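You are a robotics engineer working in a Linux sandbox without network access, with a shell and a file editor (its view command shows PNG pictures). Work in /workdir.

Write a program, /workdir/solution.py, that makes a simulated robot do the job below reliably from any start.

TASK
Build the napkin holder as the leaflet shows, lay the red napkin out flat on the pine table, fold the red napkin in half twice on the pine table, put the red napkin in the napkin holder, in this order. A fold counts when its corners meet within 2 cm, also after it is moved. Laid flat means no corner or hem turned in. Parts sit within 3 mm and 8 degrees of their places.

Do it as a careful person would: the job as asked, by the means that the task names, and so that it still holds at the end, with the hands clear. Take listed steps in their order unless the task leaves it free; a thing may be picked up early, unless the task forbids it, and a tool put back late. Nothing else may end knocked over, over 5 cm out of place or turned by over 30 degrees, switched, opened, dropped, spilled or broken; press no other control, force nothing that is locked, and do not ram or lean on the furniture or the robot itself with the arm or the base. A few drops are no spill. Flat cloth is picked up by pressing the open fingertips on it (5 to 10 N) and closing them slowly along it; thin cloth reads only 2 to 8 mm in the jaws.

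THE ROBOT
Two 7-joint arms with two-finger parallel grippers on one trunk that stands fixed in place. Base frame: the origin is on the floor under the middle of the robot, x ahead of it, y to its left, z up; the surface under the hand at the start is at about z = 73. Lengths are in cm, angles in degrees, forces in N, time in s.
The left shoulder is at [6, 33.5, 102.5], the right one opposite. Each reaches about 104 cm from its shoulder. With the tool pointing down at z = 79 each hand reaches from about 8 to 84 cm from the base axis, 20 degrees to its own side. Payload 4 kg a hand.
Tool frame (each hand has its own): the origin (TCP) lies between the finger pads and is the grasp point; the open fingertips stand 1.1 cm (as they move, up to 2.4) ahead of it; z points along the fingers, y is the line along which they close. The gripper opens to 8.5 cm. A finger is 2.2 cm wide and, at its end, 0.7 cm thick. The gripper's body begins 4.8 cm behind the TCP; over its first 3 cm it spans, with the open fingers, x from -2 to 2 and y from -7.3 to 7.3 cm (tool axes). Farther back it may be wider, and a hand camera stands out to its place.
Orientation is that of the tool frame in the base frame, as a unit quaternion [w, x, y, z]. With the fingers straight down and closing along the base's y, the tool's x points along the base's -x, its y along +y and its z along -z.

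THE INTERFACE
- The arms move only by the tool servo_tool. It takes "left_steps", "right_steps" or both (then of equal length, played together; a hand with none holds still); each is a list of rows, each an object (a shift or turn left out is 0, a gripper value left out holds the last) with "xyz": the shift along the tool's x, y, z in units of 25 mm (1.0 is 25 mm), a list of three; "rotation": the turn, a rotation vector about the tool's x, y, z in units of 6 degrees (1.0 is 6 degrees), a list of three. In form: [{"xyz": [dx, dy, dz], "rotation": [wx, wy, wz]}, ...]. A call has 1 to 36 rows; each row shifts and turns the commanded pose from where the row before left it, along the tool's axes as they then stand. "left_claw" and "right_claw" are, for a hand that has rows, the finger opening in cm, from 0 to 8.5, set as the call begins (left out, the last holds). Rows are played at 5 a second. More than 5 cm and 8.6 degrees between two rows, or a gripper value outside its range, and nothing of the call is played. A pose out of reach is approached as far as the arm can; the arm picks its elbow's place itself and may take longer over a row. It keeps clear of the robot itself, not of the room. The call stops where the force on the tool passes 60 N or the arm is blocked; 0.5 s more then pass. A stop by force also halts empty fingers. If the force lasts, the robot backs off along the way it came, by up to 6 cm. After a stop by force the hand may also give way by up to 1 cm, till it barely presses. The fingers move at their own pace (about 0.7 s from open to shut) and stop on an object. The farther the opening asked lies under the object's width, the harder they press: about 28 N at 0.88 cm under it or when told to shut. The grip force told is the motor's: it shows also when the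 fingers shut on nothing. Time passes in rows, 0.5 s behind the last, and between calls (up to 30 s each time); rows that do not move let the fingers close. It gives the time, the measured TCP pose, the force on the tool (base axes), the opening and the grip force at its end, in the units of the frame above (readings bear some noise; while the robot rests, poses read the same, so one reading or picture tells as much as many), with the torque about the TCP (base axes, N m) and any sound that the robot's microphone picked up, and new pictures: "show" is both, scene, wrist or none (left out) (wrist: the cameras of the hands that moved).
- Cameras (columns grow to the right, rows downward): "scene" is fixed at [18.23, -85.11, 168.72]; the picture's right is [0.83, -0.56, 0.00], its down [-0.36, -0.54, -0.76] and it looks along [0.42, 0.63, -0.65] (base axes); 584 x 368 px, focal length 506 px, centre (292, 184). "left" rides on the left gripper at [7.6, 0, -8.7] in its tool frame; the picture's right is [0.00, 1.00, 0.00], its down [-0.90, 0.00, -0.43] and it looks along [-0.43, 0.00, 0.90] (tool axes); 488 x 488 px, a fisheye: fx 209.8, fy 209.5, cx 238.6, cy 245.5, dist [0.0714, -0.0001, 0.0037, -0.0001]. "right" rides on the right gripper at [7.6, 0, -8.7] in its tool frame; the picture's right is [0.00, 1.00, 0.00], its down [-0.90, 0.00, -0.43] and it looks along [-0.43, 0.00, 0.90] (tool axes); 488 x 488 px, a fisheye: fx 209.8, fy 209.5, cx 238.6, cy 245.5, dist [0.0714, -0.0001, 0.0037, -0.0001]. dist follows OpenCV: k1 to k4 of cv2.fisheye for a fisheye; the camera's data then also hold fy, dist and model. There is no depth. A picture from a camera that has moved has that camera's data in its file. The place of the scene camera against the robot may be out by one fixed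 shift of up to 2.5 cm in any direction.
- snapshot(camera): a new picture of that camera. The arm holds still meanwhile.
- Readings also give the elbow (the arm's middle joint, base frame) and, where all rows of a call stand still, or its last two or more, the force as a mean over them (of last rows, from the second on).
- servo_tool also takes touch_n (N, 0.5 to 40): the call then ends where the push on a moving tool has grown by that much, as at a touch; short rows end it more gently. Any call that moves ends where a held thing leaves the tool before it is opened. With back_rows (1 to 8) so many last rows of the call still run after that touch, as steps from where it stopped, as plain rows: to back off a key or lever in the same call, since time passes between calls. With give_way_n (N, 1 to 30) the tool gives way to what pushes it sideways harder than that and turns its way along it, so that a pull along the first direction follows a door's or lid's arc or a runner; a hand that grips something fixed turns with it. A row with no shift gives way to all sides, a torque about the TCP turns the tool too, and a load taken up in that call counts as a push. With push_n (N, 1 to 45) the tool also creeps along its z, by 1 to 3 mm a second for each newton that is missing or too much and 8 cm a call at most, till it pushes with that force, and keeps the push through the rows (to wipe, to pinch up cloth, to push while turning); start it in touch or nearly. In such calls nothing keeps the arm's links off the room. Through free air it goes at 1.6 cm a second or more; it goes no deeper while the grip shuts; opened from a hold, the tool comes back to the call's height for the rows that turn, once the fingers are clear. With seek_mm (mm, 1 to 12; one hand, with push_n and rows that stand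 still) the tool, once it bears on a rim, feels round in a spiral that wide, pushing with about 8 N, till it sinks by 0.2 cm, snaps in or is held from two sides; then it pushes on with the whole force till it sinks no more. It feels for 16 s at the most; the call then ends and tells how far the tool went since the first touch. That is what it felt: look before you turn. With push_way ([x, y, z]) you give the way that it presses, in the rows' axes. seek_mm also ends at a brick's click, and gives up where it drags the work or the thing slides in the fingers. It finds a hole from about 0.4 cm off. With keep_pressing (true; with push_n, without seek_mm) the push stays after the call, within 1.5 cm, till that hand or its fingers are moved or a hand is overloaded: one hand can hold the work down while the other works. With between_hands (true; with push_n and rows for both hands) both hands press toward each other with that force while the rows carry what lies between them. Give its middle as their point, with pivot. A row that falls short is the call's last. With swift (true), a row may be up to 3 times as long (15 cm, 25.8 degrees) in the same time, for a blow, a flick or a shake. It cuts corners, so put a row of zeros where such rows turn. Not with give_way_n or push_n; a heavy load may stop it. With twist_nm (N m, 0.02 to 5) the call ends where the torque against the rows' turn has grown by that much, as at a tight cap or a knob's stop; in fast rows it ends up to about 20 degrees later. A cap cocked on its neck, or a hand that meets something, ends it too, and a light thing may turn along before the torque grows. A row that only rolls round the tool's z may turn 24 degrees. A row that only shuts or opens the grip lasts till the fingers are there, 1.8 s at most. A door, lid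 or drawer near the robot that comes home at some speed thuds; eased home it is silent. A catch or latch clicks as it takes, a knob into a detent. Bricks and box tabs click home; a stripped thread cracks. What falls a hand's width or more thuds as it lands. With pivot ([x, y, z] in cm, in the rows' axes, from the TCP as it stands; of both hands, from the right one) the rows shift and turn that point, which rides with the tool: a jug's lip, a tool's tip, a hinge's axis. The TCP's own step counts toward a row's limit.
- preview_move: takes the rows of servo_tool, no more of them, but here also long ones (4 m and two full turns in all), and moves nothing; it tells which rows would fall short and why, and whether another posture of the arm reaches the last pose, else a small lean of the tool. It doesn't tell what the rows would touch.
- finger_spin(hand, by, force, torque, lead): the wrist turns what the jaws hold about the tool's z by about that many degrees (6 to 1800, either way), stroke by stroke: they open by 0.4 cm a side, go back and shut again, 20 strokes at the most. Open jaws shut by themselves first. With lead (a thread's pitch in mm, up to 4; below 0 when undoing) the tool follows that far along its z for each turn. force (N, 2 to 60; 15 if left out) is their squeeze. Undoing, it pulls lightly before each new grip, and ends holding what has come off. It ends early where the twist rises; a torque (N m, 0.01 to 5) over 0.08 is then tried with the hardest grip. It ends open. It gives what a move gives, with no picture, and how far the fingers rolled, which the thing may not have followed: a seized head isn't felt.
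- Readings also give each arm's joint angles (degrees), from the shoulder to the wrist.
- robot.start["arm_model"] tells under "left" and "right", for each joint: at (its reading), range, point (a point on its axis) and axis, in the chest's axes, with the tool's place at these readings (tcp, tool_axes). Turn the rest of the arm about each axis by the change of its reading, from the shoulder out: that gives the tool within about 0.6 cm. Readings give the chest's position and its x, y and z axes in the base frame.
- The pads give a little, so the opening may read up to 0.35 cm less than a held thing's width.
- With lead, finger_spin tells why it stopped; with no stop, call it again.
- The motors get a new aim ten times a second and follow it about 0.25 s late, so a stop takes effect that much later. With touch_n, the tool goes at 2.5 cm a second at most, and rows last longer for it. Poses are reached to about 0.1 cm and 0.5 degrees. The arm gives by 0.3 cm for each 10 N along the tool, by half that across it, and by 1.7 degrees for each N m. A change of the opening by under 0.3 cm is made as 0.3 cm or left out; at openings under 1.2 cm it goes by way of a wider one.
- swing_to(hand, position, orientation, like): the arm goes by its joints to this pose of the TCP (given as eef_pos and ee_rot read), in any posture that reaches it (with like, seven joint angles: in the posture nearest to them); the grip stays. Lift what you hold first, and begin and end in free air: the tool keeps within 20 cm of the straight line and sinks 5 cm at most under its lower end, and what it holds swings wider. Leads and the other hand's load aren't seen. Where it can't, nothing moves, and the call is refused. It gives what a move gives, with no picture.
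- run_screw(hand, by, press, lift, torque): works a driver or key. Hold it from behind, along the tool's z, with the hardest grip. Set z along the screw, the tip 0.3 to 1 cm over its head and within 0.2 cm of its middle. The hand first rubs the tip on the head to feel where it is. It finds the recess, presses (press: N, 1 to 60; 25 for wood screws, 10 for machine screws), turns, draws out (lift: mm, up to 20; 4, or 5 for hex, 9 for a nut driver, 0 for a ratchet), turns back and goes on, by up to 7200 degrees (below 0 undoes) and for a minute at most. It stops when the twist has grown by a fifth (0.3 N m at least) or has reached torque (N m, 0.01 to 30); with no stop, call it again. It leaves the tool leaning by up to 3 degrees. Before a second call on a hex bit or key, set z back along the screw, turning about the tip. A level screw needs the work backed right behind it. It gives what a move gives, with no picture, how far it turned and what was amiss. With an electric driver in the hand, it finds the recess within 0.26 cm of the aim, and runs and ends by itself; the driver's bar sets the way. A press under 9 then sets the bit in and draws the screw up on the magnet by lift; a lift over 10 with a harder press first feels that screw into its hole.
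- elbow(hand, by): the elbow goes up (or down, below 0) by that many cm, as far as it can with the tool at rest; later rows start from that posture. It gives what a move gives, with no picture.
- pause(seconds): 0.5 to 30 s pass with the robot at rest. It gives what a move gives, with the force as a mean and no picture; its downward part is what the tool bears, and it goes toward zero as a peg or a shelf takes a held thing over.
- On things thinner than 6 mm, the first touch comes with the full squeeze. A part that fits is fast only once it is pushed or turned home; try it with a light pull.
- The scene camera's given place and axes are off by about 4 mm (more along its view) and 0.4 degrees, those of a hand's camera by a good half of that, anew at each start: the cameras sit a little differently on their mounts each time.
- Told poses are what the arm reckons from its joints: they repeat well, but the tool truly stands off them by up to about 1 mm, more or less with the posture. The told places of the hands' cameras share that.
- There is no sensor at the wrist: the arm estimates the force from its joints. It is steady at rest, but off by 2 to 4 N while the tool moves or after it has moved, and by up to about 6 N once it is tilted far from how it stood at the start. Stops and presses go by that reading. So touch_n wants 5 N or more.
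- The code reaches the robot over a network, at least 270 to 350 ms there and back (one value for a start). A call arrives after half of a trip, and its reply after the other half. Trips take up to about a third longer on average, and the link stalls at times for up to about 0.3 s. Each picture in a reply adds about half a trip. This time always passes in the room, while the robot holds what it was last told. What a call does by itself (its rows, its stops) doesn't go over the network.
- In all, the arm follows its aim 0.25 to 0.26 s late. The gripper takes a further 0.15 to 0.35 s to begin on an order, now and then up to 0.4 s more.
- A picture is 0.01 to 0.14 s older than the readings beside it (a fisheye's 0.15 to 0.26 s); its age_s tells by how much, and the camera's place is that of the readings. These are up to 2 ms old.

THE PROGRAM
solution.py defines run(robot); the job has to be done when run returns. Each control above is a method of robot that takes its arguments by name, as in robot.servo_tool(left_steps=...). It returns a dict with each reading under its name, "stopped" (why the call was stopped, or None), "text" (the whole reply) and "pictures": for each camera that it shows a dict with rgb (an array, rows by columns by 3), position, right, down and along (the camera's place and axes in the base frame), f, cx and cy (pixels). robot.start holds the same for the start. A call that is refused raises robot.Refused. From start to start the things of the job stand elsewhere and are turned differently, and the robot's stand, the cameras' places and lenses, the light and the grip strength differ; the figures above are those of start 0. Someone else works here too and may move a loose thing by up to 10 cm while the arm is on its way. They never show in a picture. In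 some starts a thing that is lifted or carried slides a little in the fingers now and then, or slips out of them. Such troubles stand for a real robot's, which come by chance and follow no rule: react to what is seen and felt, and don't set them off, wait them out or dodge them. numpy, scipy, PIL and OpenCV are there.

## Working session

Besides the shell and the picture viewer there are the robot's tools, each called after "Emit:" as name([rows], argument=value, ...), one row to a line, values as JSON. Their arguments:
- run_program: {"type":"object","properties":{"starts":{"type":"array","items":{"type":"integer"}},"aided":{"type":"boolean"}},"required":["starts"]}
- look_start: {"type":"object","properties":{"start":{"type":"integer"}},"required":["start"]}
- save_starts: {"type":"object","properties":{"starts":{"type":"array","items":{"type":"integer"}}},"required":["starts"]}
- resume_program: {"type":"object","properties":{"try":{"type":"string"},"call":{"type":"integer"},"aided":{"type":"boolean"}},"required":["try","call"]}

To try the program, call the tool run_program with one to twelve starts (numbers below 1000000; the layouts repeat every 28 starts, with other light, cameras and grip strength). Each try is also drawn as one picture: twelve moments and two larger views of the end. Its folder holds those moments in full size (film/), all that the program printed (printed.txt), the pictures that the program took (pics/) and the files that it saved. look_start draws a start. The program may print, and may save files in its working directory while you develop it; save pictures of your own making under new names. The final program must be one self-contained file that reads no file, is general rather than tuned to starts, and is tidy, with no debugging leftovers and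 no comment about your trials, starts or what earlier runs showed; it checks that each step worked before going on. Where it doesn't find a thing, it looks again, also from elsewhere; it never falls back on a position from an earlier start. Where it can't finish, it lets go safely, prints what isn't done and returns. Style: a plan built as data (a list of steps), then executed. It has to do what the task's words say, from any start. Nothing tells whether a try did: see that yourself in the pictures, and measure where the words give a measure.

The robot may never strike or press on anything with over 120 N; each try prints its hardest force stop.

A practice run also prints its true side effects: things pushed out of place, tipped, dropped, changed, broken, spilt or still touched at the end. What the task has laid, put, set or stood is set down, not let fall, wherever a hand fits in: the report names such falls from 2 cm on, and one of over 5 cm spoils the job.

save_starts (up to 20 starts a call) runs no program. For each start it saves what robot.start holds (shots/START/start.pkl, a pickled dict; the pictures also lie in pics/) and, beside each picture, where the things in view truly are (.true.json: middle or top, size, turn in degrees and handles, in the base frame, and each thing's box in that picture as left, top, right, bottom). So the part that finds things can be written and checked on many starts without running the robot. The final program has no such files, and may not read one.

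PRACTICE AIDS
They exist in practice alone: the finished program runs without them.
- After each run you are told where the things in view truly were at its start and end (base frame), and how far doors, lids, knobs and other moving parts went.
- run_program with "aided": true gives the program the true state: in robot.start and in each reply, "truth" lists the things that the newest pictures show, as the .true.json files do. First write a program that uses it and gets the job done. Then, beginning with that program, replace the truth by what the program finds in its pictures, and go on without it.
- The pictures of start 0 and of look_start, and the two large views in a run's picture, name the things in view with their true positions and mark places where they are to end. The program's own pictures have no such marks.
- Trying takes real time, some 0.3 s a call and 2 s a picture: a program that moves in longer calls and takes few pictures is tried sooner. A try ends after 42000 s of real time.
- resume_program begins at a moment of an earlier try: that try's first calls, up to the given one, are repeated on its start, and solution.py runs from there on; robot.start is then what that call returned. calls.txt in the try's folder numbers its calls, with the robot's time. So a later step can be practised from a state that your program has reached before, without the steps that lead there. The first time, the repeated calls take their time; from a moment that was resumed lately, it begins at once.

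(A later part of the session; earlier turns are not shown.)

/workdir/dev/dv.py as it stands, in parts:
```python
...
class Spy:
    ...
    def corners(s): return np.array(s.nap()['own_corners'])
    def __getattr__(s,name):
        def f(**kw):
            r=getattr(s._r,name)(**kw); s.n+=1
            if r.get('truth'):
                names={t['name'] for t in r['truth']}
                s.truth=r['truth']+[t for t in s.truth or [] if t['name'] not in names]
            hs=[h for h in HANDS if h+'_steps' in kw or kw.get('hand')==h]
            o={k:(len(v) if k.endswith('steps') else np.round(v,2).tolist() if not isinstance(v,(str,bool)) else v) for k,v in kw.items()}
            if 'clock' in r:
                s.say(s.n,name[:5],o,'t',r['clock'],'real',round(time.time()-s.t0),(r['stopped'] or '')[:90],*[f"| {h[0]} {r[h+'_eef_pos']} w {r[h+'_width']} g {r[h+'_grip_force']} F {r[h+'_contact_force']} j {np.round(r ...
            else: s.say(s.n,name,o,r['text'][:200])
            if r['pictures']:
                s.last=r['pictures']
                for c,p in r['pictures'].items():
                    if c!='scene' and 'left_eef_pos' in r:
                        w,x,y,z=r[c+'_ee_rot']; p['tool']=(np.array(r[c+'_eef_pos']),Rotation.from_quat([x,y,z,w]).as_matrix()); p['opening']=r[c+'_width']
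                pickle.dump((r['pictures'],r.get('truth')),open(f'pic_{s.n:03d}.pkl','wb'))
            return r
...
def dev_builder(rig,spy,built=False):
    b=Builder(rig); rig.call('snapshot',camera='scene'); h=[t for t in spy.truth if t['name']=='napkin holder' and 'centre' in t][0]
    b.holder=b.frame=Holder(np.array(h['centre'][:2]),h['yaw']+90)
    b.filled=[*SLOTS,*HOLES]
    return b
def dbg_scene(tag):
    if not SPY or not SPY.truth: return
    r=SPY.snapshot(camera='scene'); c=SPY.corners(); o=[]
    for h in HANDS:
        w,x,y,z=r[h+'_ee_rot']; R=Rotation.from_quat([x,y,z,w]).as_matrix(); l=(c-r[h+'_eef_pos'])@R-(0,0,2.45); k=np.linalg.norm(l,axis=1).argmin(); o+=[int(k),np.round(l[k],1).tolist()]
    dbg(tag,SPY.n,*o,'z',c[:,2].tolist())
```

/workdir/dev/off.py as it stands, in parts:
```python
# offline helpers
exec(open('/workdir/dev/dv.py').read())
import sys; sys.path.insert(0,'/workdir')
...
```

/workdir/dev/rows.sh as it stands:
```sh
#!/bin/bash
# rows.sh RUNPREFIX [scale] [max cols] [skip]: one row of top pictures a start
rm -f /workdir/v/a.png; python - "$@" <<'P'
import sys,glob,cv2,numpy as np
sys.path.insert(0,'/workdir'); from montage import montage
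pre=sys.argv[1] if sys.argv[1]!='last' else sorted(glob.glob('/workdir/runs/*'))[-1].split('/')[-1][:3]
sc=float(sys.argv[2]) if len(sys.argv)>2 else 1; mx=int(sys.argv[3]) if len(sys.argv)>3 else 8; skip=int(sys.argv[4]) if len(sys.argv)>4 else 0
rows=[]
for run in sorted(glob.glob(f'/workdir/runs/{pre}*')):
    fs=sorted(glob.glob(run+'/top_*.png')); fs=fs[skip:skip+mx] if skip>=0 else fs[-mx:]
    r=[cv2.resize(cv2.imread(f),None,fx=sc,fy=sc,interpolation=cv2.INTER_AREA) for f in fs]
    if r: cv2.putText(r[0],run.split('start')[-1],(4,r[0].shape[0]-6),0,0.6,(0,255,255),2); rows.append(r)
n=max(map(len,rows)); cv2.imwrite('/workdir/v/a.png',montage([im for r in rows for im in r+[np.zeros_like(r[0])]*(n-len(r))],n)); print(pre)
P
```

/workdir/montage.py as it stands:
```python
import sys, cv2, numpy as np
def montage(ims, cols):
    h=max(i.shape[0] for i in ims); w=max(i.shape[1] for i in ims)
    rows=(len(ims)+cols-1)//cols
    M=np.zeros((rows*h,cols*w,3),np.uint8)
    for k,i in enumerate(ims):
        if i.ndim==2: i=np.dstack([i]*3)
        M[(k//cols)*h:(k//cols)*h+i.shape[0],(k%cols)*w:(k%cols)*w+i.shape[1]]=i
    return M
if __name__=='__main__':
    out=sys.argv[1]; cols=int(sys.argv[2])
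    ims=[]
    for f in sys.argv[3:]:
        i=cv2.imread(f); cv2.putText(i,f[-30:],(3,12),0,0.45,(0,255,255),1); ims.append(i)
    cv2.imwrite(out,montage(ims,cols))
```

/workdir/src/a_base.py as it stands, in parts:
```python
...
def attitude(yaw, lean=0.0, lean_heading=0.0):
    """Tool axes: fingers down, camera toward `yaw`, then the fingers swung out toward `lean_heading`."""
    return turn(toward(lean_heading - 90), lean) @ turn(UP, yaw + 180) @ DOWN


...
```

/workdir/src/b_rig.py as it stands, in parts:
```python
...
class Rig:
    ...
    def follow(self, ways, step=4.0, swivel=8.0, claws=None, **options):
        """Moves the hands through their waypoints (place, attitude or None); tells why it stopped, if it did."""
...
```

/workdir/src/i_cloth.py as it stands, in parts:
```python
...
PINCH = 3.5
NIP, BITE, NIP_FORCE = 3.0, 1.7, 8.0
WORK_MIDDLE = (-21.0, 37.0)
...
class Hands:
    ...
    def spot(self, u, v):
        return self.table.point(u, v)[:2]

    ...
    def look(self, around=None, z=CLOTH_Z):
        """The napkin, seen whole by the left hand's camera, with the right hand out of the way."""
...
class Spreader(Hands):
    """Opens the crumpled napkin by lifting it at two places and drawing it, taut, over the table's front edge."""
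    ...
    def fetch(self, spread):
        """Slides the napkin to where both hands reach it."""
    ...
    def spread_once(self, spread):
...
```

```bash
cd /workdir; cat src/g_build.py
```

```text
# ---------------------------------------------------------------- building the holder

PARK = {"left": (np.array([45.0, 45.0, 102.0]), attitude(10, 10, 10)),
        "right": (np.array([48.0, -35.0, 100.0]), attitude(0, 10, 0))}
LEAFLET_FOOT = 16.3
TABLE_FRONT = -40.5
CARRY_FOOT = 83.0
PLAIN_MATCH = 0.62


def sheet(frame, xs, ys, height):
    """Points, a centimetre apart, on a surface given in a holder's axes."""
    x, y = (values.ravel() for values in np.meshgrid(np.arange(xs[0], xs[1] + 1), np.arange(ys[0], ys[1] + 1)))
    return np.c_[x, y, height(x) + 0 * x] @ turn(UP, frame.yaw).T + at(frame.middle, 0)


class Builder:
    """Finds the base and the loose parts with the right hand's camera and sets the parts in their sockets."""
    hand = "right"

    def __init__(self, rig):
        self.rig = rig
        self.holder = self.frame = self.lost_at = None
        self.loose, self.filled, self.mistaken = [], [], []

    def goal(self, socket, holder=None):
        shape, holder = FENCE if socket in SLOTS else TREE, holder or self.holder
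        yaw = holder.yaw + (90 if socket == "back" else 0)
        return Part(shape, holder.socket(socket) - SOCKET_DEPTH * UP, turn(UP, yaw))

    def seated(self, holder=None):
        return [self.goal(socket, holder) for socket in self.filled]

    def others(self, part=None):
        return [other for other in self.loose if other is not part] + self.seated()

    def on_holder(self, part, margin=0.0):
        return np.abs(self.holder.local(part.middle)).max() < HOLDER_HALF + margin

    # ---- looking

    def refit(self, views, holder, held=(), **options):
        """The base's refined place and how well it fits, leaving out what parts hide of it."""
        parts = [*self.loose, *self.seated(holder), *held]
        return fit_holder([hide(view, parts) if parts else view for view in views], holder, self.filled, **options)

    def find_holder(self):
        """Finds the base; the first time, opposite views of it also correct the camera's mount."""
        calibrate = self.frame is None
        for spot in ((63, -16), (63, 4), (50, -30), (75, -10), (45, -5)):
            first = self.rig.look_down(self.hand, at(spot, 107))
            holder, share = self.refit([first], search_holder(first, spot, 26, self.filled))
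            if share < 0.35:
                continue
            out = bearing(self.hand, holder.middle)
            stands = ((0, -5, -90), (-2, 4, 90)) if calibrate else ((-10, -4, 0),)
            views = [self.rig.look_down(self.hand, holder.point(x, y, 100), out + yaw) for x, y, yaw in stands]
            holder, share = self.refit([first, *views], holder, calibrate=calibrate)
            dbg('find holder', round(share, 2))
            if share > 0.45:
                self.rig.mounts[self.hand] = first.mount
                self.holder, self.frame = holder, self.frame or holder
                return
        raise Trouble("the holder's base isn't to be seen")

    def socket_is_there(self, socket, grip, spin):
        """Refines the base's place from a look at the socket, past the part that is held just above the base."""
        goal = self.goal(socket).spun(spin)
        p, R = grip.tool(goal)
        way = [(self.rig.place(self.hand) + 1.2 * UP, R)]
        way += [(p - 3.2 * toward(split_attitude(R)[0]) + 2 * UP, R)] if goal.shape is TREE else []
        self.rig.follow({self.hand: way}, step=1.2)
        view = self.rig.view(self.hand)
        judged = [socket] if goal.shape is TREE else EDGE_NAMES
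        holder, share = self.refit([view], self.holder, [grip.part(goal.shape, *view.tool)], judged=judged)
        dbg('holder', np.round(np.r_[holder.middle - self.holder.middle, holder.yaw - self.holder.yaw], 2), round(share, 2))
        if share > 0.45:
            self.holder = holder
        return share > 0.45

    def table_only(self, view):
        pixels = np.stack(np.indices(view.clear.shape)[::-1], -1)
        spots = self.frame.local(view.on_level(pixels, TABLE_Z))
        view.clear[(spots[..., 0] > LEAFLET_FOOT) & (np.abs(spots[..., 1] + 9) < 24) | (spots[..., 0] < TABLE_FRONT)] = 0
        return view

    def survey(self, shape):
        """Looks for all loose parts, from other and other places till one of this shape is plainly among them."""
        grid = Grid(self.frame.point(-10, -18), 40, 0.4)
        spots = self.frame.local(grid.points(0))
        allowed = (spots[..., 0] > TABLE_FRONT) & (spots[..., 0] < LEAFLET_FOOT + 1)
        rounds = [((6, -20), (-4, -34), (-16, -16)), ((-12, -6), (4, 4), (-18, 10)),
                  ((-26, -22), (-26, -42), (-8, -50)), ((8, -34), (8, -48), (-6, -26))]
        if self.lost_at is not None:
            rounds.insert(0, self.frame.local(self.lost_at) + ((2, -8), (-12, -4), (-3, 8)))
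        self.lost_at, best = None, (0.0, [])
        for places in rounds:
            views = [self.rig.look_down(self.hand, self.frame.point(*place, 102), claw=WIDE) for place in places]
            self.loose = []
            holder, share = self.refit(views, search_holder(views[0], self.holder.middle, 12, self.filled))
            self.holder = holder if share > 0.5 else self.holder
            views = [self.table_only(view) for view in views]
            for kind, sockets in ((TREE, HOLES), (FENCE, SLOTS)):
                wanted = len(set(sockets) - set(self.filled))
                parts = find_parts(views, kind, grid, allowed, self.others()) if wanted else []
                self.loose += [part for part in parts
                               if all(norm(part.middle - spot) > 2 for spot in self.mistaken)][:wanted]
            dbg('survey', *[cmp(part, SPY.truth) for part in self.loose] if SPY.truth else [round(part.match, 2) for part in self.loose])
            match = max((part.match for part in self.loose if part.shape is shape), default=0.0)
            best = max(best, (match, self.loose), key=lambda found: found[0])
            if match > PLAIN_MATCH:
                break
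        self.loose = best[1]
        if not self.loose:
            raise Trouble(f"no loose {shape.name} is to be seen")

    def two_views(self, p, R):
        """Pictures from beside and from behind a tool pose, where the hand then stays."""
        behind = p - 8 * R[:, 2] - 2 * R[:, 0]
        behind[2] = max(behind[2], 85.5)
        beside = min((behind + 9 * side * R[:, 1] for side in (-1, 1)), key=lambda q: stretch(self.hand, q, R))
        views = []
        for spot in (at(beside, behind[2]), behind):
            self.rig.travel(self.hand, spot, R, height=86.0, claw=WIDE)
            views.append(self.table_only(self.rig.view(self.hand)))
        return views

    def stands_in(self, views, socket):
        """Whether the pictures show a part upright in the socket."""
        goal = self.goal(socket)
        others = [other for other in self.others() if norm(other.foot - goal.foot) > 1]
        level = fit_part(views, goal, others, LEVEL_WAYS, (2.0, 1.0))
        free = fit_part(views, level, others, blurs=(2.0, 1.0))
        dbg('stands', socket, np.round(level.foot - goal.foot, 2), round(level.match, 2), round(free.tilt), round(free.match, 2))
        tipped = free.tilt > 9 and free.match > level.match + goal.shape.doubt
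        return norm(level.foot - goal.foot) < 0.7 and level.match > (0.3 if goal.shape is FENCE else 0.6) and not tipped

    # ---- choosing how to hold a part

    def obstacles(self, part=None):
        """Points on the other parts, the base, the board under it and the leaflet behind it."""
        return np.concatenate([other.points(other.shape.corners) for other in self.others(part)] + [
            sheet(self.holder, (-13, 13), (-13, 13), lambda x: HOLDER_TOP),
            sheet(self.frame, (-15, 15), (-31, 14), lambda x: SUPPORTS[1]),
            sheet(self.frame, (17, 35), (-31, 13), lambda x: TABLE_Z + 1.37 * (x - LEAFLET_FOOT))])

    def best_pick(self, part, grip, opening, obstacles, spins=(0,), most_tilt=0, hand=hand):
        """The easiest of the ways to have the hand on a part with this grip, or None if none is in reach."""
        obstacles = obstacles[np.linalg.norm(obstacles - part.middle, axis=1) < 25]
        picks = []
        for spin in spins:
            for tilt in sorted(range(-most_tilt, most_tilt + 1), key=abs):
                pick = Pick(part, grip, opening, spin, tilt)
                p, R = pick.tool(part)
                if reachable(hand, p + 2 * UP, R):
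                    room = min(gripper_gaps((obstacles - p - lift * UP) @ R, gripper_boxes(opening)).min(initial=9)
                               for lift in (0, 1.5, 3))
                    roll = abs(wrap(split_attitude(R)[0] - bearing(hand, p)))
                    pick.cost = abs(tilt) / 2 + roll / 90 + 30 * max(0.15 - room, 0) - min(room, 1.5)
                    picks.append(pick)
                    break
        return cheapest(picks)

    def plan_fit(self, parts, socket):
        """How to take one of these upright parts, and how the hand then stands at the socket."""
        goal, plans = self.goal(socket), []
        spins, may_tilt = ((0, 180), 1) if goal.shape is FENCE else (range(0, 360, 15), 0)
        for lean in (0, 10, 20, 30, 40):
            grip = upright_grip(goal.shape, lean)
            end = self.best_pick(goal, grip, grip.width + 1.2, self.obstacles(), spins, 12 * may_tilt)
            for part, more in itertools.product(parts if end else (), (2.4, 1.4)):
                pick = self.best_pick(part, grip, grip.width + more, self.obstacles(part), spins, 24 * may_tilt)
                if pick:
                    plans.append((pick.cost + 2 * end.cost + (lean / 20) ** 2 / 2 - more / 2, pick, end))
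        if not plans:
            raise Trouble(f"no {goal.shape.name} can be brought to the {socket} socket")
        return min(plans, key=lambda plan: plan[0])[1:]

    # ---- handling

    def take(self, pick):
        """Looks closely, grips the part and lifts it. Gives the grip, or None if the part isn't in the hand."""
        rig, hand, expected = self.rig, self.hand, pick.part
        views = self.two_views(*pick.tool(expected))
        supports = (HOLDER_TOP - SOCKET_DEPTH, HOLDER_TOP) if self.on_holder(expected, 0.5) else SUPPORTS[:2]
        part = like(settle(views, expected, self.others(expected), supports), expected)
        dbg('close', cmp(part, SPY.truth) if SPY.truth else part.match)
        self.loose.remove(expected)
        if part.match < 0.55:
            self.mistaken.append(expected.middle)
            self.loose = []
            return None
        if norm(part.middle - expected.middle) > 1.5 or norm(rotation_vector(part.axes @ expected.axes.T)) > 20:
            self.loose.append(part)
            return None
        p, R = pick.tool(part)
        rig.move(hand, drawn_in(hand, p + 3.6 * UP, R), R, claw=pick.opening, step=1.5)
        rig.follow({hand: [(p + 2 * UP, R), (p, R)]}, step=0.6, touch_n=8)
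        if norm(rig.place(hand) - p) < 0.4:
            rig.stay([hand], 5, claw=0)
        if pick.grip.holds(rig.opening(hand)):
            here, now = rig.pose(hand)
            grip = Grip(pick.grip.point + (here - p) @ now * (1, 0, 1) @ pick.grip.axes.T, pick.grip.axes,
                        rig.opening(hand))
            rig.follow({hand: [(here + 2 * UP, now), (drawn_in(hand, here + 6 * UP, now), now)]}, step=2)
            if grip.holds(rig.opening(hand)):
                return grip
        self.lose(hand, pick.opening)
        return None

    def lose(self, hand, opening):
        """Opens a hand that has lost its part, and has the parts looked for from there."""
        self.loose, self.lost_at = [], self.rig.place(hand)
        self.let_go(hand, opening)

    def let_go(self, hand, opening):
        self.rig.stay([hand], 4, claw=min(opening, WIDE))
        p, R = self.rig.pose(hand)
        clear = p - 2.5 * R[:, 2] + UP
        self.rig.follow({hand: [(drawn_in(hand, clear, R), R), (drawn_in(hand, clear + 4 * UP, R), R)]}, step=2)

    def bring_down(self, hand, grip, p, R, high=True):
        """Carries the held part to a pose till it bears on something; tells whether it is still held."""
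        if high:
            self.rig.travel(hand, p + 4.5 * UP, R, height=p[2] + CARRY_FOOT - HOLDER_TOP)
        else:
            self.rig.travel(hand, p + 1.5 * UP, R, height=p[2] + 1.5)
        if grip.holds(self.rig.opening(hand)):
            self.rig.follow({hand: [(p + 0.9 * UP, R), (p + 0.45 * UP, R), (p + 0.1 * UP, R)]}, step=0.6, touch_n=8)
        return grip.holds(self.rig.opening(hand))

    def level(self, grip, socket, spin, high):
        """Presses the held part flat on the base beside its socket, which undoes any slide in the fingers."""
        rig, hand, goal = self.rig, self.hand, self.goal(socket)
        inward = unit(self.holder.point(0, 0, goal.foot[2]) - goal.foot) * (6.0 if goal.shape is FENCE else 3.6)
        p, R = grip.tool(goal.spun(spin).moved(inward + SOCKET_DEPTH * UP))
        if not self.bring_down(hand, grip, p, R, high):
            return None
        rig.stay([hand], 4, push_n=12, push_way=(-UP @ R).tolist())
        rise = rig.place(hand)[2] - p[2]
        dbg('level rise', round(rise, 2))
        if not grip.holds(rig.opening(hand)):
            return None
        return Grip(grip.point + UP * np.clip(rise, -0.6, 1.2), grip.axes, grip.width)

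    def insert(self, grip, socket, end):
        """Sets the held part into its socket and lets go; tells whether it went all the way down."""
        rig, hand, high = self.rig, self.hand, True
        for offset in (0.0, 0.0, 0.3, -0.3):
            width, grip = grip.width, self.level(grip, socket, end.spin, high)
            if grip is None:
                self.lose(hand, width + 1.2)
                return False
            high = not self.socket_is_there(socket, grip, end.spin)
            if high:
                self.find_holder()
                continue
            goal = self.goal(socket).spun(end.spin)
            goal = goal.moved(offset * goal.axes[:, 0])
            ways = [edge_first(goal, grip, side, abs(end.tilt)) for side in (-1, 1)]
            way = min(ways, key=lambda way: stretch(hand, *way[0]))
            rig.follow({hand: [(way[0][0] + 0.7 * UP, way[0][1]), way[0]]}, step=1.5)
            stopped = rig.follow({hand: way[1:]}, step=0.4, swivel=4, touch_n=15)
            if not stopped:
                rig.stay([hand], 3, push_n=8, push_way=(-UP @ way[-1][1]).tolist())
            dbg('inserted', np.round(rig.place(hand) - way[-1][0], 2), stopped)
            home = not stopped and abs(rig.place(hand)[2] - way[-1][0][2]) < 0.25
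            if home or not grip.holds(rig.opening(hand)):
                (self.let_go if home else self.lose)(hand, width + 1.2)
                return home
            rig.shift(hand, 1.5 * UP, step=0.5)
        self.set_down(hand, grip, end.part.shape)
        return False

    def set_down(self, hand, grip, shape, poses=None):
        """Puts the held part on the base's free middle, upright unless other poses are given."""
        spots = [self.holder.point(x, y) for x, y in ((0, 0), (-4, 4), (-4, -4), (-8, 0))]
        poses = poses or [Part(shape, spot, np.eye(3)) for spot in spots]
        spins = range(0, 360, 15) if poses[0].tilt < 45 else (0,)
        pick = cheapest(self.best_pick(pose, grip, grip.width + 1.5, self.obstacles(), spins, hand=hand) for pose in poses)
        if pick is None:
            raise Trouble(f"there is no place in reach to set the {shape.name} down")
        p, R = pick.tool(pick.part)
        if self.bring_down(hand, grip, p, R):
            self.rig.stay([hand], 4, push_n=8, push_way=(-UP @ R).tolist())
            self.loose.append(replace(pick.part.spun(pick.spin), match=1.0))
            self.let_go(hand, grip.width + 2.5)
        else:
            self.lose(hand, grip.width + 2.5)

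    def stand_tree(self, part):
        """Takes a lying tree from its tip's side and stands it up, or first lays it so that this can be done."""
        def pick_of(tree, lean, facing=0):
            return self.best_pick(tree, lying_tree_grip(tree, lean, facing), 5.6, self.obstacles(part))

        pick = cheapest(pick_of(part, lean) for lean in (0, -20, -35) if part.tilt + lean < 72)
        directly = pick is not None and pick.cost < 3
        if not directly:
            pick = cheapest(pick_of(part, lean, facing) for lean in (-15, 0, 15, 30) for facing in (0, 180))
        if pick is None:
            raise Trouble("a lying tree is out of reach")
        dbg('stand tree', directly, pick.cost)
        grip = self.take(pick)
        if grip is not None:
            laid = [resting(TREE, 104, yaw, self.holder.point(-5, 0), HOLDER_TOP) for yaw in range(0, 360, 15)]
            laid = [like(tree, part.moved(0, UP * heading(tree.axes[:, 2]) - UP * heading(part.axes[:, 2])))
                    for tree in laid if (again := pick_of(tree, -35)) and again.cost < 1]
            self.set_down(self.hand, grip, TREE, None if directly else laid)

    def stand_fence(self, part):
        """Lifts a lying fence by its edges and hands it to the other hand, which stands it up."""
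        rig, giver, taker = self.rig, self.hand, OTHER[self.hand]
        picks = []
        for end, facing, lean, opening in itertools.product((1, -1), (1, -1), (0, 10, -10, 20, -20), (6.0, 5.2)):
            pick = self.best_pick(part, lying_fence_grip(part, end, facing, lean), opening, self.obstacles(part))
            if pick and self.meeting(pick.grip):
                pick.cost += abs(lean) / 10 + self.meeting(pick.grip)[0] - opening / 2
                picks.append(pick)
        if not picks:
            raise Trouble("a lying fence is out of reach")
        grip = self.take(cheapest(picks))
        if grip is None:
            return
        _, fence, second = self.meeting(grip) or self.meeting(cheapest(picks).grip)
        p, R = second.tool(fence)
        rig.travel(giver, *grip.tool(fence), height=90)
        fence = grip.part(FENCE, *rig.pose(giver))
        p, R = second.tool(fence)
        rig.travel(taker, p - 8 * R[:, 2], R, height=96, claw=3.0)
        stopped = rig.move(taker, p, R, step=0.6, touch_n=8)
        if not stopped and grip.holds(rig.opening(giver)):
            rig.stay([taker], 5, claw=0)
        if second.holds(rig.opening(taker)):
            rig.stay([giver], 4, claw=6.5)
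            here, now = rig.pose(giver)
            rig.follow({giver: [(here - 8 * now[:, 2], now), PARK[giver]]})
            self.set_down(taker, second, FENCE)
            rig.travel(taker, *PARK[taker], height=92)
            return
        self.let_go(taker, 3.0)
        rig.travel(taker, *PARK[taker], height=96)
        self.set_down(giver, grip, FENCE, [resting(FENCE, tilt, yaw, self.holder.middle, HOLDER_TOP)
                                           for tilt in (97 * np.sign(-grip.axes[1, 2]),) for yaw in range(0, 360, 15)])

    def meeting(self, grip):
        """The cost and the fence's pose at which the hands can best meet on it, and the second hand's grip."""
        first = upright_grip(FENCE, 30, along=-1.6)
        spin = turn(UP, 0 if grip.point[0] > 0 else 180)
        second = Grip(spin @ first.point, spin @ first.axes, first.width)
        meetings = []
        for yaw, roll in itertools.product(range(0, 360, 20), (-75, -60, -45, 45, 60, 75)):
            fence = Part(FENCE, self.holder.point(-6, 0, 88) * (1, 0.5, 1), turn(UP, yaw) @ turn((1, 0, 0), roll))
            tools = {self.hand: grip.tool(fence), OTHER[self.hand]: second.tool(fence)}
            apart = wrist_of(*tools["left"])[1] - wrist_of(*tools["right"])[1]
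            if apart > 20 and all(reachable(hand, p, R, 68) and R[2, 2] < -0.2 and R[2, 0] > -0.4
                                  for hand, (p, R) in tools.items()):
                rolls = [abs(wrap(split_attitude(R)[0] - bearing(hand, p))) for hand, (p, R) in tools.items()]
                meetings.append((max(rolls) / 60 - apart / 20, fence, second))
        return min(meetings, key=lambda meeting: meeting[0], default=None)

    def fill(self, socket):
        """Sets a part in the socket, looking for the parts anew whenever something goes amiss."""
        shape = self.goal(socket).shape
        for _ in range(12):
            if not any(part.shape is shape for part in self.loose):
                self.survey(shape)
            parts = [part for part in self.loose if part.shape is shape]
            parts = [part for part in parts if part.match > PLAIN_MATCH] or parts
            parts = [part for part in parts if self.on_holder(part)] or parts
            upright = [part for part in parts if part.tilt < 45]
            if not upright:
                (self.stand_fence if shape is FENCE else self.stand_tree)(parts[0])
                continue
            pick, end = self.plan_fit(upright, socket)
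            dbg(socket, 'lean', round(norm(split_attitude(pick.grip.axes)[1])), round(pick.opening, 1), pick.spin, pick.tilt, end.spin, end.tilt)
            grip = self.take(pick)
            if grip is None:
                continue
            if self.insert(grip, socket, end):
                views = self.two_views(*grip.tool(self.goal(socket).spun(end.spin)))
                self.holder = self.refit(views, self.holder, [self.goal(socket)])[0]
                if self.stands_in(views, socket):
                    self.filled.append(socket)
                    self.mistaken = []
                    return
                self.loose, self.lost_at = [], self.holder.socket(socket)
        raise Trouble(f"no {shape.name} goes into the {socket} socket")


def cheapest(picks):
    return min(filter(None, picks), key=lambda pick: pick.cost, default=None)
```

View /workdir/start0/pics/000_scene.png

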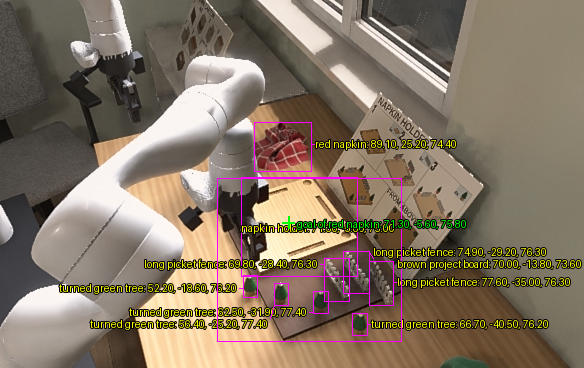

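```bash
cd /workdir; python - <<'P'
s=open('dev/dv.py').read()
s=s.replace("""            if 'clock' in r:
""","""            if 'left_eef_pos' in r: s.reading=r
            if 'clock' in r:
""")
s=s.replace("r=SPY.snapshot(camera='scene'); c=SPY.corners(); o=[]","SPY.snapshot(camera='scene'); r=SPY.reading; c=SPY.corners(); o=[]")
open('dev/dv.py','w').write(s)
s=open('src/i_cloth.py').read()
s=s.replace("NIP, BITE, NIP_FORCE = 3.0, 1.7, 8.0","NIP, BITE, NIP_FORCE = 3.5, 2.35, 10.0")
open('src/i_cloth.py','w').write(s)
P
cat > solution.py <<'P'
exec(open('/workdir/dev/off.py').read())
def run(robot):
    global SPY
    SPY=spy=Spy(robot); rig=Rig(spy); b=dev_builder(rig,spy)
    rig.follow({'left':[PARK['left']],'right':[([50,-15,99],attitude(15,15,15))]})
    s=Spreader(rig,b)
    sp=s.look(s.spot(8,34)); s.fetch(sp); sp=s.look()
    for k in range(5):
        s.spread_once(sp); sp=s.look()
P
```

```text
(no output)
```

Emit:
run_program(starts=[2,7,13,8,20,27], aided=true)

```text
start 2: the program ran to its end; ended at 188 s after 88 calls; force stops 0; side effects: none; picture: runs/032_start2/film.png
truly, at the start (base frame, cm): napkin holder middle [66.6, -3.2, 75.0], turned -95.0 degrees; long picket fence middle [68.8, -38.4, 75.1], turned 155.0 degrees; long picket fence middle [72.0, -26.5, 76.3], turned -95.0 degrees; long picket fence middle [62.9, -23.1, 76.3], turned -149.0 degrees; turned green tree middle [76.7, -29.4, 77.4], turned 173.0 degrees; turned green tree middle [58.9, -40.7, 74.3], turned -136.0 degrees; turned green tree middle [54.4, -19.4, 77.4], turned -122.0 degrees; turned green tree middle [54.9, -27.3, 77.4], turned 177.0 degrees; red napkin middle [85.5, 27.2, 74.5], its own corners [[88.8, 30.2, 73.1], [92.7,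 23.7, 73.5], [87.0, 14.4, 73.2], [76.0, 36.8, 73.1]], 35% lying open; pine table top [62.4, -24.5, 73.0], turned -95.0 degrees; napkin holder top [66.6, -3.2, 75.8], turned -95.0 degrees; brown project board middle [65.9, -11.4, 73.6], turned -95.0 degrees
truly, at the end (base frame, cm): napkin holder middle [66.6, -3.2, 75.0], turned -95.0 degrees; long picket fence middle [68.8, -38.4, 75.1], turned 155.0 degrees; long picket fence middle [72.0, -26.5, 76.3], turned -95.0 degrees; long picket fence middle [62.9, -23.1, 76.3], turned -149.0 degrees; turned green tree middle [76.7, -29.4, 77.4], turned 173.0 degrees; turned green tree middle [58.9, -40.7, 74.3], turned -136.0 degrees; turned green tree middle [54.4, -19.4, 77.4], turned -122.0 degrees; turned green tree middle [54.9, -27.3, 77.4], turned 177.0 degrees; red napkin middle [52.8, 38.4, 73.1], its own corners [[41.8, 56.9, 73.1], [34.6, 26.5, 73.3], [61.5, 20.4, 73.2], [65.1, 49.9, 73.1]], 90% lying open; pine table top [62.4, -24.5, 73.0], turned -95.0 degrees; napkin holder top [66.6, -3.2, 75.8], turned -95.0 degrees; brown project board middle [65.9, -11.4, 73.6], turned -95.0 degrees

start 7: the program ran to its end; ended at 273 s after 117 calls; force stops 0; side effects: none; picture: runs/032_start7/film.png
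truly, at the start (base frame, cm): napkin holder middle [65.4, -14.5, 75.0], turned -97.0 degrees; long picket fence middle [58.1, -49.6, 73.6], turned 20.0 degrees; long picket fence middle [67.6, -40.7, 76.3], turned 112.0 degrees; long picket fence middle [74.4, -41.9, 76.3], turned 63.0 degrees; turned green tree middle [61.0, -34.4, 77.4], turned -56.0 degrees; turned green tree middle [59.7, -40.2, 77.4], turned -69.0 degrees; turned green tree middle [54.5, -34.1, 77.4], turned -164.0 degrees; turned green tree middle [47.8, -22.8, 76.2], turned -117.0 degrees; red napkin middle [76.7, 23.4, 74.6], its own corners [[79.9, 24.8, 73.1], [81.3, 17.2, 73.1], [73.6, 13.2, 73.1], [72.3, 35.4, 73.1]], 31% lying open; pine table top [60.5, -33.8, 73.0], turned -96.0 degrees; napkin holder top [65.4, -14.5, 75.8], turned -97.0 degrees; brown project board middle [64.5, -22.7, 73.6], turned -97.0 degrees
truly, at the end (base frame, cm): napkin holder middle [65.4, -14.5, 75.0], turned -97.0 degrees; long picket fence middle [58.1, -49.6, 73.6], turned 20.0 degrees; long picket fence middle [67.6, -40.7, 76.3], turned 112.0 degrees; long picket fence middle [74.4, -41.9, 76.3], turned 63.0 degrees; turned green tree middle [61.0, -34.4, 77.4], turned -56.0 degrees; turned green tree middle [59.7, -40.2, 77.4], turned -69.0 degrees; turned green tree middle [54.5, -34.1, 77.4], turned -164.0 degrees; turned green tree middle [47.8, -22.8, 76.2], turned -117.0 degrees; red napkin middle [53.3, 26.3, 73.2], its own corners [[65.5, 39.0, 74.7], [43.1, 43.3, 73.6], [35.1, 14.1, 73.1], [60.8, 9.4, 73.3]], 85% lying open; pine table top [60.5, -33.8, 73.0], turned -96.0 degrees; napkin holder top [65.4, -14.5, 75.8], turned -97.0 degrees; brown project board middle [64.5, -22.7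, 73.6], turned -97.0 degrees

start 13: the program ran to its end; ended at 247 s after 104 calls; force stops 0; side effects: none; picture: runs/032_start13/film.png
truly, at the start (base frame, cm): napkin holder middle [68.1, 1.0, 75.0], turned -86.0 degrees; long picket fence middle [82.3, -20.7, 76.3], turned -86.0 degrees; long picket fence middle [77.1, -21.1, 76.3], turned -86.0 degrees; long picket fence middle [74.5, -25.5, 76.3], turned 94.0 degrees; turned green tree middle [65.5, -20.2, 77.4], turned -90.0 degrees; turned green tree middle [67.0, -34.7, 76.2], turned 32.0 degrees; turned green tree middle [49.7, -24.0, 76.2], turned 84.0 degrees; turned green tree middle [55.5, -24.8, 77.4], turned -120.0 degrees; red napkin middle [73.9, 31.5, 74.4], its own corners [[77.2, 34.8, 73.1], [81.8, 27.8, 73.8], [73.1, 17.2, 73.2], [64.8, 41.3, 73.1]], 36% lying open; pine table top [66.6, -20.4, 73.0], turned -86.0 degrees; napkin holder top [68.1, 1.0, 75.8], turned -86.0 degrees; brown project board middle [68.7, -7.2, 73.6], turned -86.0 degrees
truly, at the end (base frame, cm): napkin holder middle [68.1, 1.0, 75.0], turned -86.0 degrees; long picket fence middle [82.3, -20.7, 76.3], turned -86.0 degrees; long picket fence middle [77.1, -21.1, 76.3], turned -86.0 degrees; long picket fence middle [74.5, -25.5, 76.3], turned 94.0 degrees; turned green tree middle [65.5, -20.2, 77.4], turned -90.0 degrees; turned green tree middle [67.0, -34.7, 76.2], turned 32.0 degrees; turned green tree middle [49.7, -24.0, 76.2], turned 84.0 degrees; turned green tree middle [55.5, -24.8, 77.4], turned -120.0 degrees; red napkin middle [45.4, 36.7, 73.1], its own corners [[60.4, 23.7, 74.3], [59.1, 53.5, 74.2], [28.3, 50.8, 73.7], [31.7, 19.7, 73.1]], 98% lying open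; pine table top [66.6, -20.4, 73.0], turned -86.0 degrees; napkin holder top [68.1, 1.0, 75.8], turned -86.0 degrees; brown project board middle [68.7, -7.2, 73.6], turned -86.0 degrees

start 8: the program ran to its end; ended at 208 s after 94 calls; force stops 0; side effects: none; picture: runs/032_start8/film.png
truly, at the start (base frame, cm): napkin holder middle [66.1, -6.8, 75.0], turned -89.0 degrees; long picket fence middle [76.5, -41.9, 73.6], turned 163.0 degrees; long picket fence middle [63.2, -43.1, 75.1], turned -17.0 degrees; long picket fence middle [66.4, -27.4, 76.3], turned -113.0 degrees; turned green tree middle [74.7, -31.6, 77.4], turned 13.0 degrees; turned green tree middle [60.3, -33.5, 77.4], turned 37.0 degrees; turned green tree middle [45.5, -32.0, 76.2], turned 172.0 degrees; turned green tree middle [54.9, -24.3, 77.4], turned -127.0 degrees; red napkin middle [71.9, 26.6, 74.7], its own corners [[75.7, 28.3, 73.0], [77.5, 20.5, 73.1], [70.6, 19.1, 73.0], [63.1, 38.8, 73.1]], 35% lying open; pine table top [63.5, -28.2, 73.0], turned -89.0 degrees; napkin holder top [66.1, -6.8, 75.8], turned -89.0 degrees; brown project board middle [66.3, -15.1, 73.6], turned -89.0 degrees
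truly, at the end (base frame, cm): napkin holder middle [66.1, -6.8, 75.0], turned -89.0 degrees; long picket fence middle [76.5, -41.9, 73.6], turned 163.0 degrees; long picket fence middle [63.2, -43.1, 75.1], turned -17.0 degrees; long picket fence middle [66.4, -27.4, 76.3], turned -113.0 degrees; turned green tree middle [74.7, -31.6, 77.4], turned 13.0 degrees; turned green tree middle [60.3, -33.5, 77.4], turned 37.0 degrees; turned green tree middle [45.5, -32.0, 76.2], turned 172.0 degrees; turned green tree middle [54.9, -24.3, 77.4], turned -127.0 degrees; red napkin middle [41.6, 28.9, 73.1], its own corners [[28.5, 45.8, 73.1], [58.9, 41.2, 73.1], [52.9, 19.1, 73.1], [25.1, 16.7, 74.0]], 94% lying open; pine table top [63.5, -28.2, 73.0], turned -89.0 degrees; napkin holder top [66.1, -6.8, 75.8], turned -89.0 degrees; brown project board middle [66.3, -15.1, 73.6], turned -89.0 degrees

start 20: the program ran to its end; ended at 256 s after 115 calls; force stops 0; side effects: none; picture: runs/032_start20/film.png
truly, at the start (base frame, cm): napkin holder middle [70.7, -9.8, 75.0], turned -85.0 degrees; long picket fence middle [86.6, -38.8, 76.3], turned 105.0 degrees; long picket fence middle [67.6, -37.8, 76.3], turned -160.0 degrees; long picket fence middle [76.3, -38.6, 76.3], turned 77.0 degrees; turned green tree middle [71.8, -29.2, 77.4], turned 150.0 degrees; turned green tree middle [70.3, -46.4, 76.2], turned 39.0 degrees; turned green tree middle [58.2, -28.2, 77.4], turned -66.0 degrees; turned green tree middle [55.6, -37.8, 76.2], turned 157.0 degrees; red napkin middle [76.3, 32.7, 74.6], its own corners [[79.4, 35.7, 73.1], [82.3, 28.3, 73.9], [74.1, 24.1, 73.1], [70.4, 44.3, 73.1]], 32% lying open; pine table top [69.5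, -31.3, 73.0], turned -85.0 degrees; napkin holder top [70.7, -9.8, 75.8], turned -85.0 degrees
truly, at the end (base frame, cm): napkin holder middle [70.7, -9.8, 75.0], turned -85.0 degrees; long picket fence middle [86.6, -38.8, 76.3], turned 105.0 degrees; long picket fence middle [67.6, -37.8, 76.3], turned -160.0 degrees; long picket fence middle [76.3, -38.6, 76.3], turned 77.0 degrees; turned green tree middle [71.8, -29.2, 77.4], turned 150.0 degrees; turned green tree middle [70.3, -46.4, 76.2], turned 39.0 degrees; turned green tree middle [58.2, -28.2, 77.4], turned -66.0 degrees; turned green tree middle [55.6, -37.8, 76.2], turned 157.0 degrees; red napkin middle [50.6, 27.0, 73.1], its own corners [[34.0, 41.3, 73.1], [37.1, 10.1, 73.4], [63.1, 12.9, 73.5], [59.2, 41.5, 74.0]], 89% lying open; pine table top [69.5, -31.3, 73.0], turned -85.0 degrees; napkin holder top [70.7, -9.8, 75.8], turned -85.0 degrees; brown project board middle [71.5, -18.1, 73.6], turned -85.0 degrees

start 27: the program ran to its end; ended at 260 s after 115 calls; force stops 0; side effects: none; picture: runs/032_start27/film.png
truly, at the start (base frame, cm): napkin holder middle [67.0, -9.9, 75.0], turned -92.0 degrees; long picket fence middle [75.7, -27.8, 76.3], turned -12.0 degrees; long picket fence middle [65.8, -33.9, 76.3], turned -178.0 degrees; long picket fence middle [76.1, -43.5, 75.8], turned -39.0 degrees; turned green tree middle [61.0, -39.6, 77.4], turned -33.0 degrees; turned green tree middle [67.1, -44.0, 76.2], turned 18.0 degrees; turned green tree middle [49.7, -27.4, 76.2], turned 81.0 degrees; turned green tree middle [49.7, -35.4, 76.2], turned 8.0 degrees; red napkin middle [72.0, 29.5, 74.4], its own corners [[76.4, 33.6, 73.1], [79.7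, 25.1, 73.4], [70.3, 23.3, 73.1], [62.7, 39.7, 73.2]], 36% lying open; pine table top [63.2, -31.1, 73.0], turned -92.0 degrees; napkin holder top [67.0, -9.9, 75.8], turned -92.0 degrees; brown project board middle [66.7, -18.2, 73.6], turned -92.0 degrees; green t-shirt middle [74.7, -68.4, 76.3], its own corners (two of the hem, then the upper outer ends) [[68.1, -68.8, 73.1], [73.0, -68.5, 73.1], [77.7, -78.5, 73.1], [69.5, -60.9, 73.1]], the middle of its top edge [82.5, -70.0, 73.2], 19% lying open
truly, at the end (base frame, cm): napkin holder middle [67.0, -9.9, 75.0], turned -92.0 degrees; long picket fence middle [75.7, -27.8, 76.3], turned -12.0 degrees; long picket fence middle [65.8, -33.9, 76.3], turned -178.0 degrees; long picket fence middle [76.1, -43.5, 75.8], turned -39.0 degrees; turned green tree middle [61.0, -39.6, 77.4], turned -33.0 degrees; turned green tree middle [67.1, -44.0, 76.2], turned 18.0 degrees; turned green tree middle [49.7, -27.4, 76.2], turned 81.0 degrees; turned green tree middle [49.7, -35.4, 76.2], turned 8.0 degrees; red napkin middle [50.4, 29.4, 73.2], its own corners [[66.1, 40.1, 76.4], [38.3, 46.3, 74.1], [33.1, 16.5, 73.1], [58.6, 13.1, 73.4]], 89% lying open; pine table top [63.2, -31.1, 73.0], turned -92.0 degrees; napkin holder top [67.0, -9.9, 75.8], turned -92.0 degrees; brown project board middle [66.7, -18.2, 73.6], turned -92.0 degrees
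```

```bash
cd /workdir; dev/rows.sh last 0.7 7 -1; for s in 2 7 13; do echo == $s; grep '>>' runs/032_start$s/log.txt | grep -v look | cut -c1-170; done
```

```text
032
== 2
   >> nip [0.16, 0.0] [5, 0] [-10, -1]
   >> nip [0.0, 3.48] [5, 0] [77, -1]
   >> nip [0.16, 0.0] [0, 0] [-14, 96]
   >> nip [0.0, 3.48] [10, 0] [-6, 85]
   >> nip [0.16, 0.11] [0, 0] [-7, 90]
   >> taut at 30.5 [0.16, 0.11]
   >> hang 80 3 [-0.2, -0.1, -0.0] 2 [1.0, 0.0, -0.0] z [81.5, 79.9, 108.3, 108.1]
   >> low 82 3 [-0.3, -0.0, -0.1] 2 [1.0, 0.1, -0.0] z [58.6, 57.4, 86.1, 85.9]
   >> laid [0.16, 0.11]
== 7
   >> nip [0.11, 0.29] [20, 0] [-11, 95]
   >> taut at 25.3 [0.11, 0.29]
   >> hang 28 1 [-1.5, 0.0, -0.1] 2 [3.5, 0.4, -0.2] z [78.8, 108.1, 108.4, 80.3]
   >> low 30 1 [-1.5, -0.0, -0.1] 2 [3.4, 0.4, -0.1] z [57.0, 86.3, 86.2, 58.5]
   >> laid [0.11, 0.29]
   >> nip [0.15, 0.0] [5, 0] [-6, 86]
   >> nip [0.2, 0.15] [5, 0] [48, 82]
   >> taut at 28.4 [0.2, 0.15]
   >> hang 65 0 [1.2, -0.0, -0.7] 3 [0.9, -0.5, 1.2] z [108.7, 82.3, 81.4, 106.8]
   >> low 67 0 [1.2, -0.0, -0.7] 3 [1.0, -0.2, 1.2] z [86.6, 60.2, 59.2, 84.9]
   >> laid [0.2, 0.15]
   >> nip [0.11, 0.15] [0, 0] [2, 87]
   >> taut at 30.4 [0.11, 0.15]
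   >> hang 87 1 [0.8, 0.0, -0.0] 2 [1.1, 0.0, -0.0] z [81.1, 108.0, 108.0, 79.2]
   >> low 89 1 [0.8, 0.1, -0.1] 2 [1.1, 0.1, 0.0] z [58.7, 85.9, 86.1, 57.2]
   >> laid [0.11, 0.15]
   >> nip [0.15, 0.09] [0, 0] [-5, 87]
   >> taut at 30.5 [0.15, 0.09]
   >> hang 109 0 [0.1, 0.1, -1.1] 3 [1.6, -1.9, 0.6] z [109.1, 80.9, 81.1, 107.3]
   >> low 111 0 [0.1, -0.0, -1.1] 3 [1.5, -1.6, 0.8] z [87.2, 58.8, 59.2, 85.7]
   >> laid [0.15, 0.09]
== 13
   >> nip [0.2, 0.2] [0, 0] [-1, 90]
   >> taut at 28.9 [0.2, 0.2]
   >> hang 26 1 [0.6, -0.1, -0.0] 2 [-0.2, 0.1, -0.1] z [80.9, 108.0, 108.1, 79.2]
   >> low 28 1 [0.5, -0.1, -0.1] 2 [-0.1, 0.0, -0.2] z [59.9, 85.8, 86.1, 56.9]
   >> laid [0.2, 0.2]
   >> nip [0.2, 0.03] [5, 0] [5, 97]
   >> nip [0.17, 0.14] [5, 0] [10, 89]
   >> taut at 30.5 [0.17, 0.07]
   >> hang 65 0 [-0.2, -0.0, -0.0] 0 [29.6, -3.5, 6.1] z [108.0, 80.2, 73.3, 79.9]
   >> low 67 0 [-0.2, -0.0, -0.0] 0 [30.3, -2.7, 0.6] z [86.0, 60.0, 73.4, 63.4]
   >> laid [0.17, 0.07]
   >> nip [0.2, 0.17] [0, 40] [8, 23]
   >> taut at 27.5 [0.2, 0.17]
   >> hang 96 1 [0.2, -0.0, -1.7] 0 [-0.5, 0.0, -0.2] z [108.1, 109.6, 81.9, 79.2]
   >> low 98 1 [0.3, 0.0, -1.6] 0 [-0.5, -0.1, -0.3] z [86.4, 87.4, 60.4, 57.5]
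   >> laid [0.2, 0.17]
```

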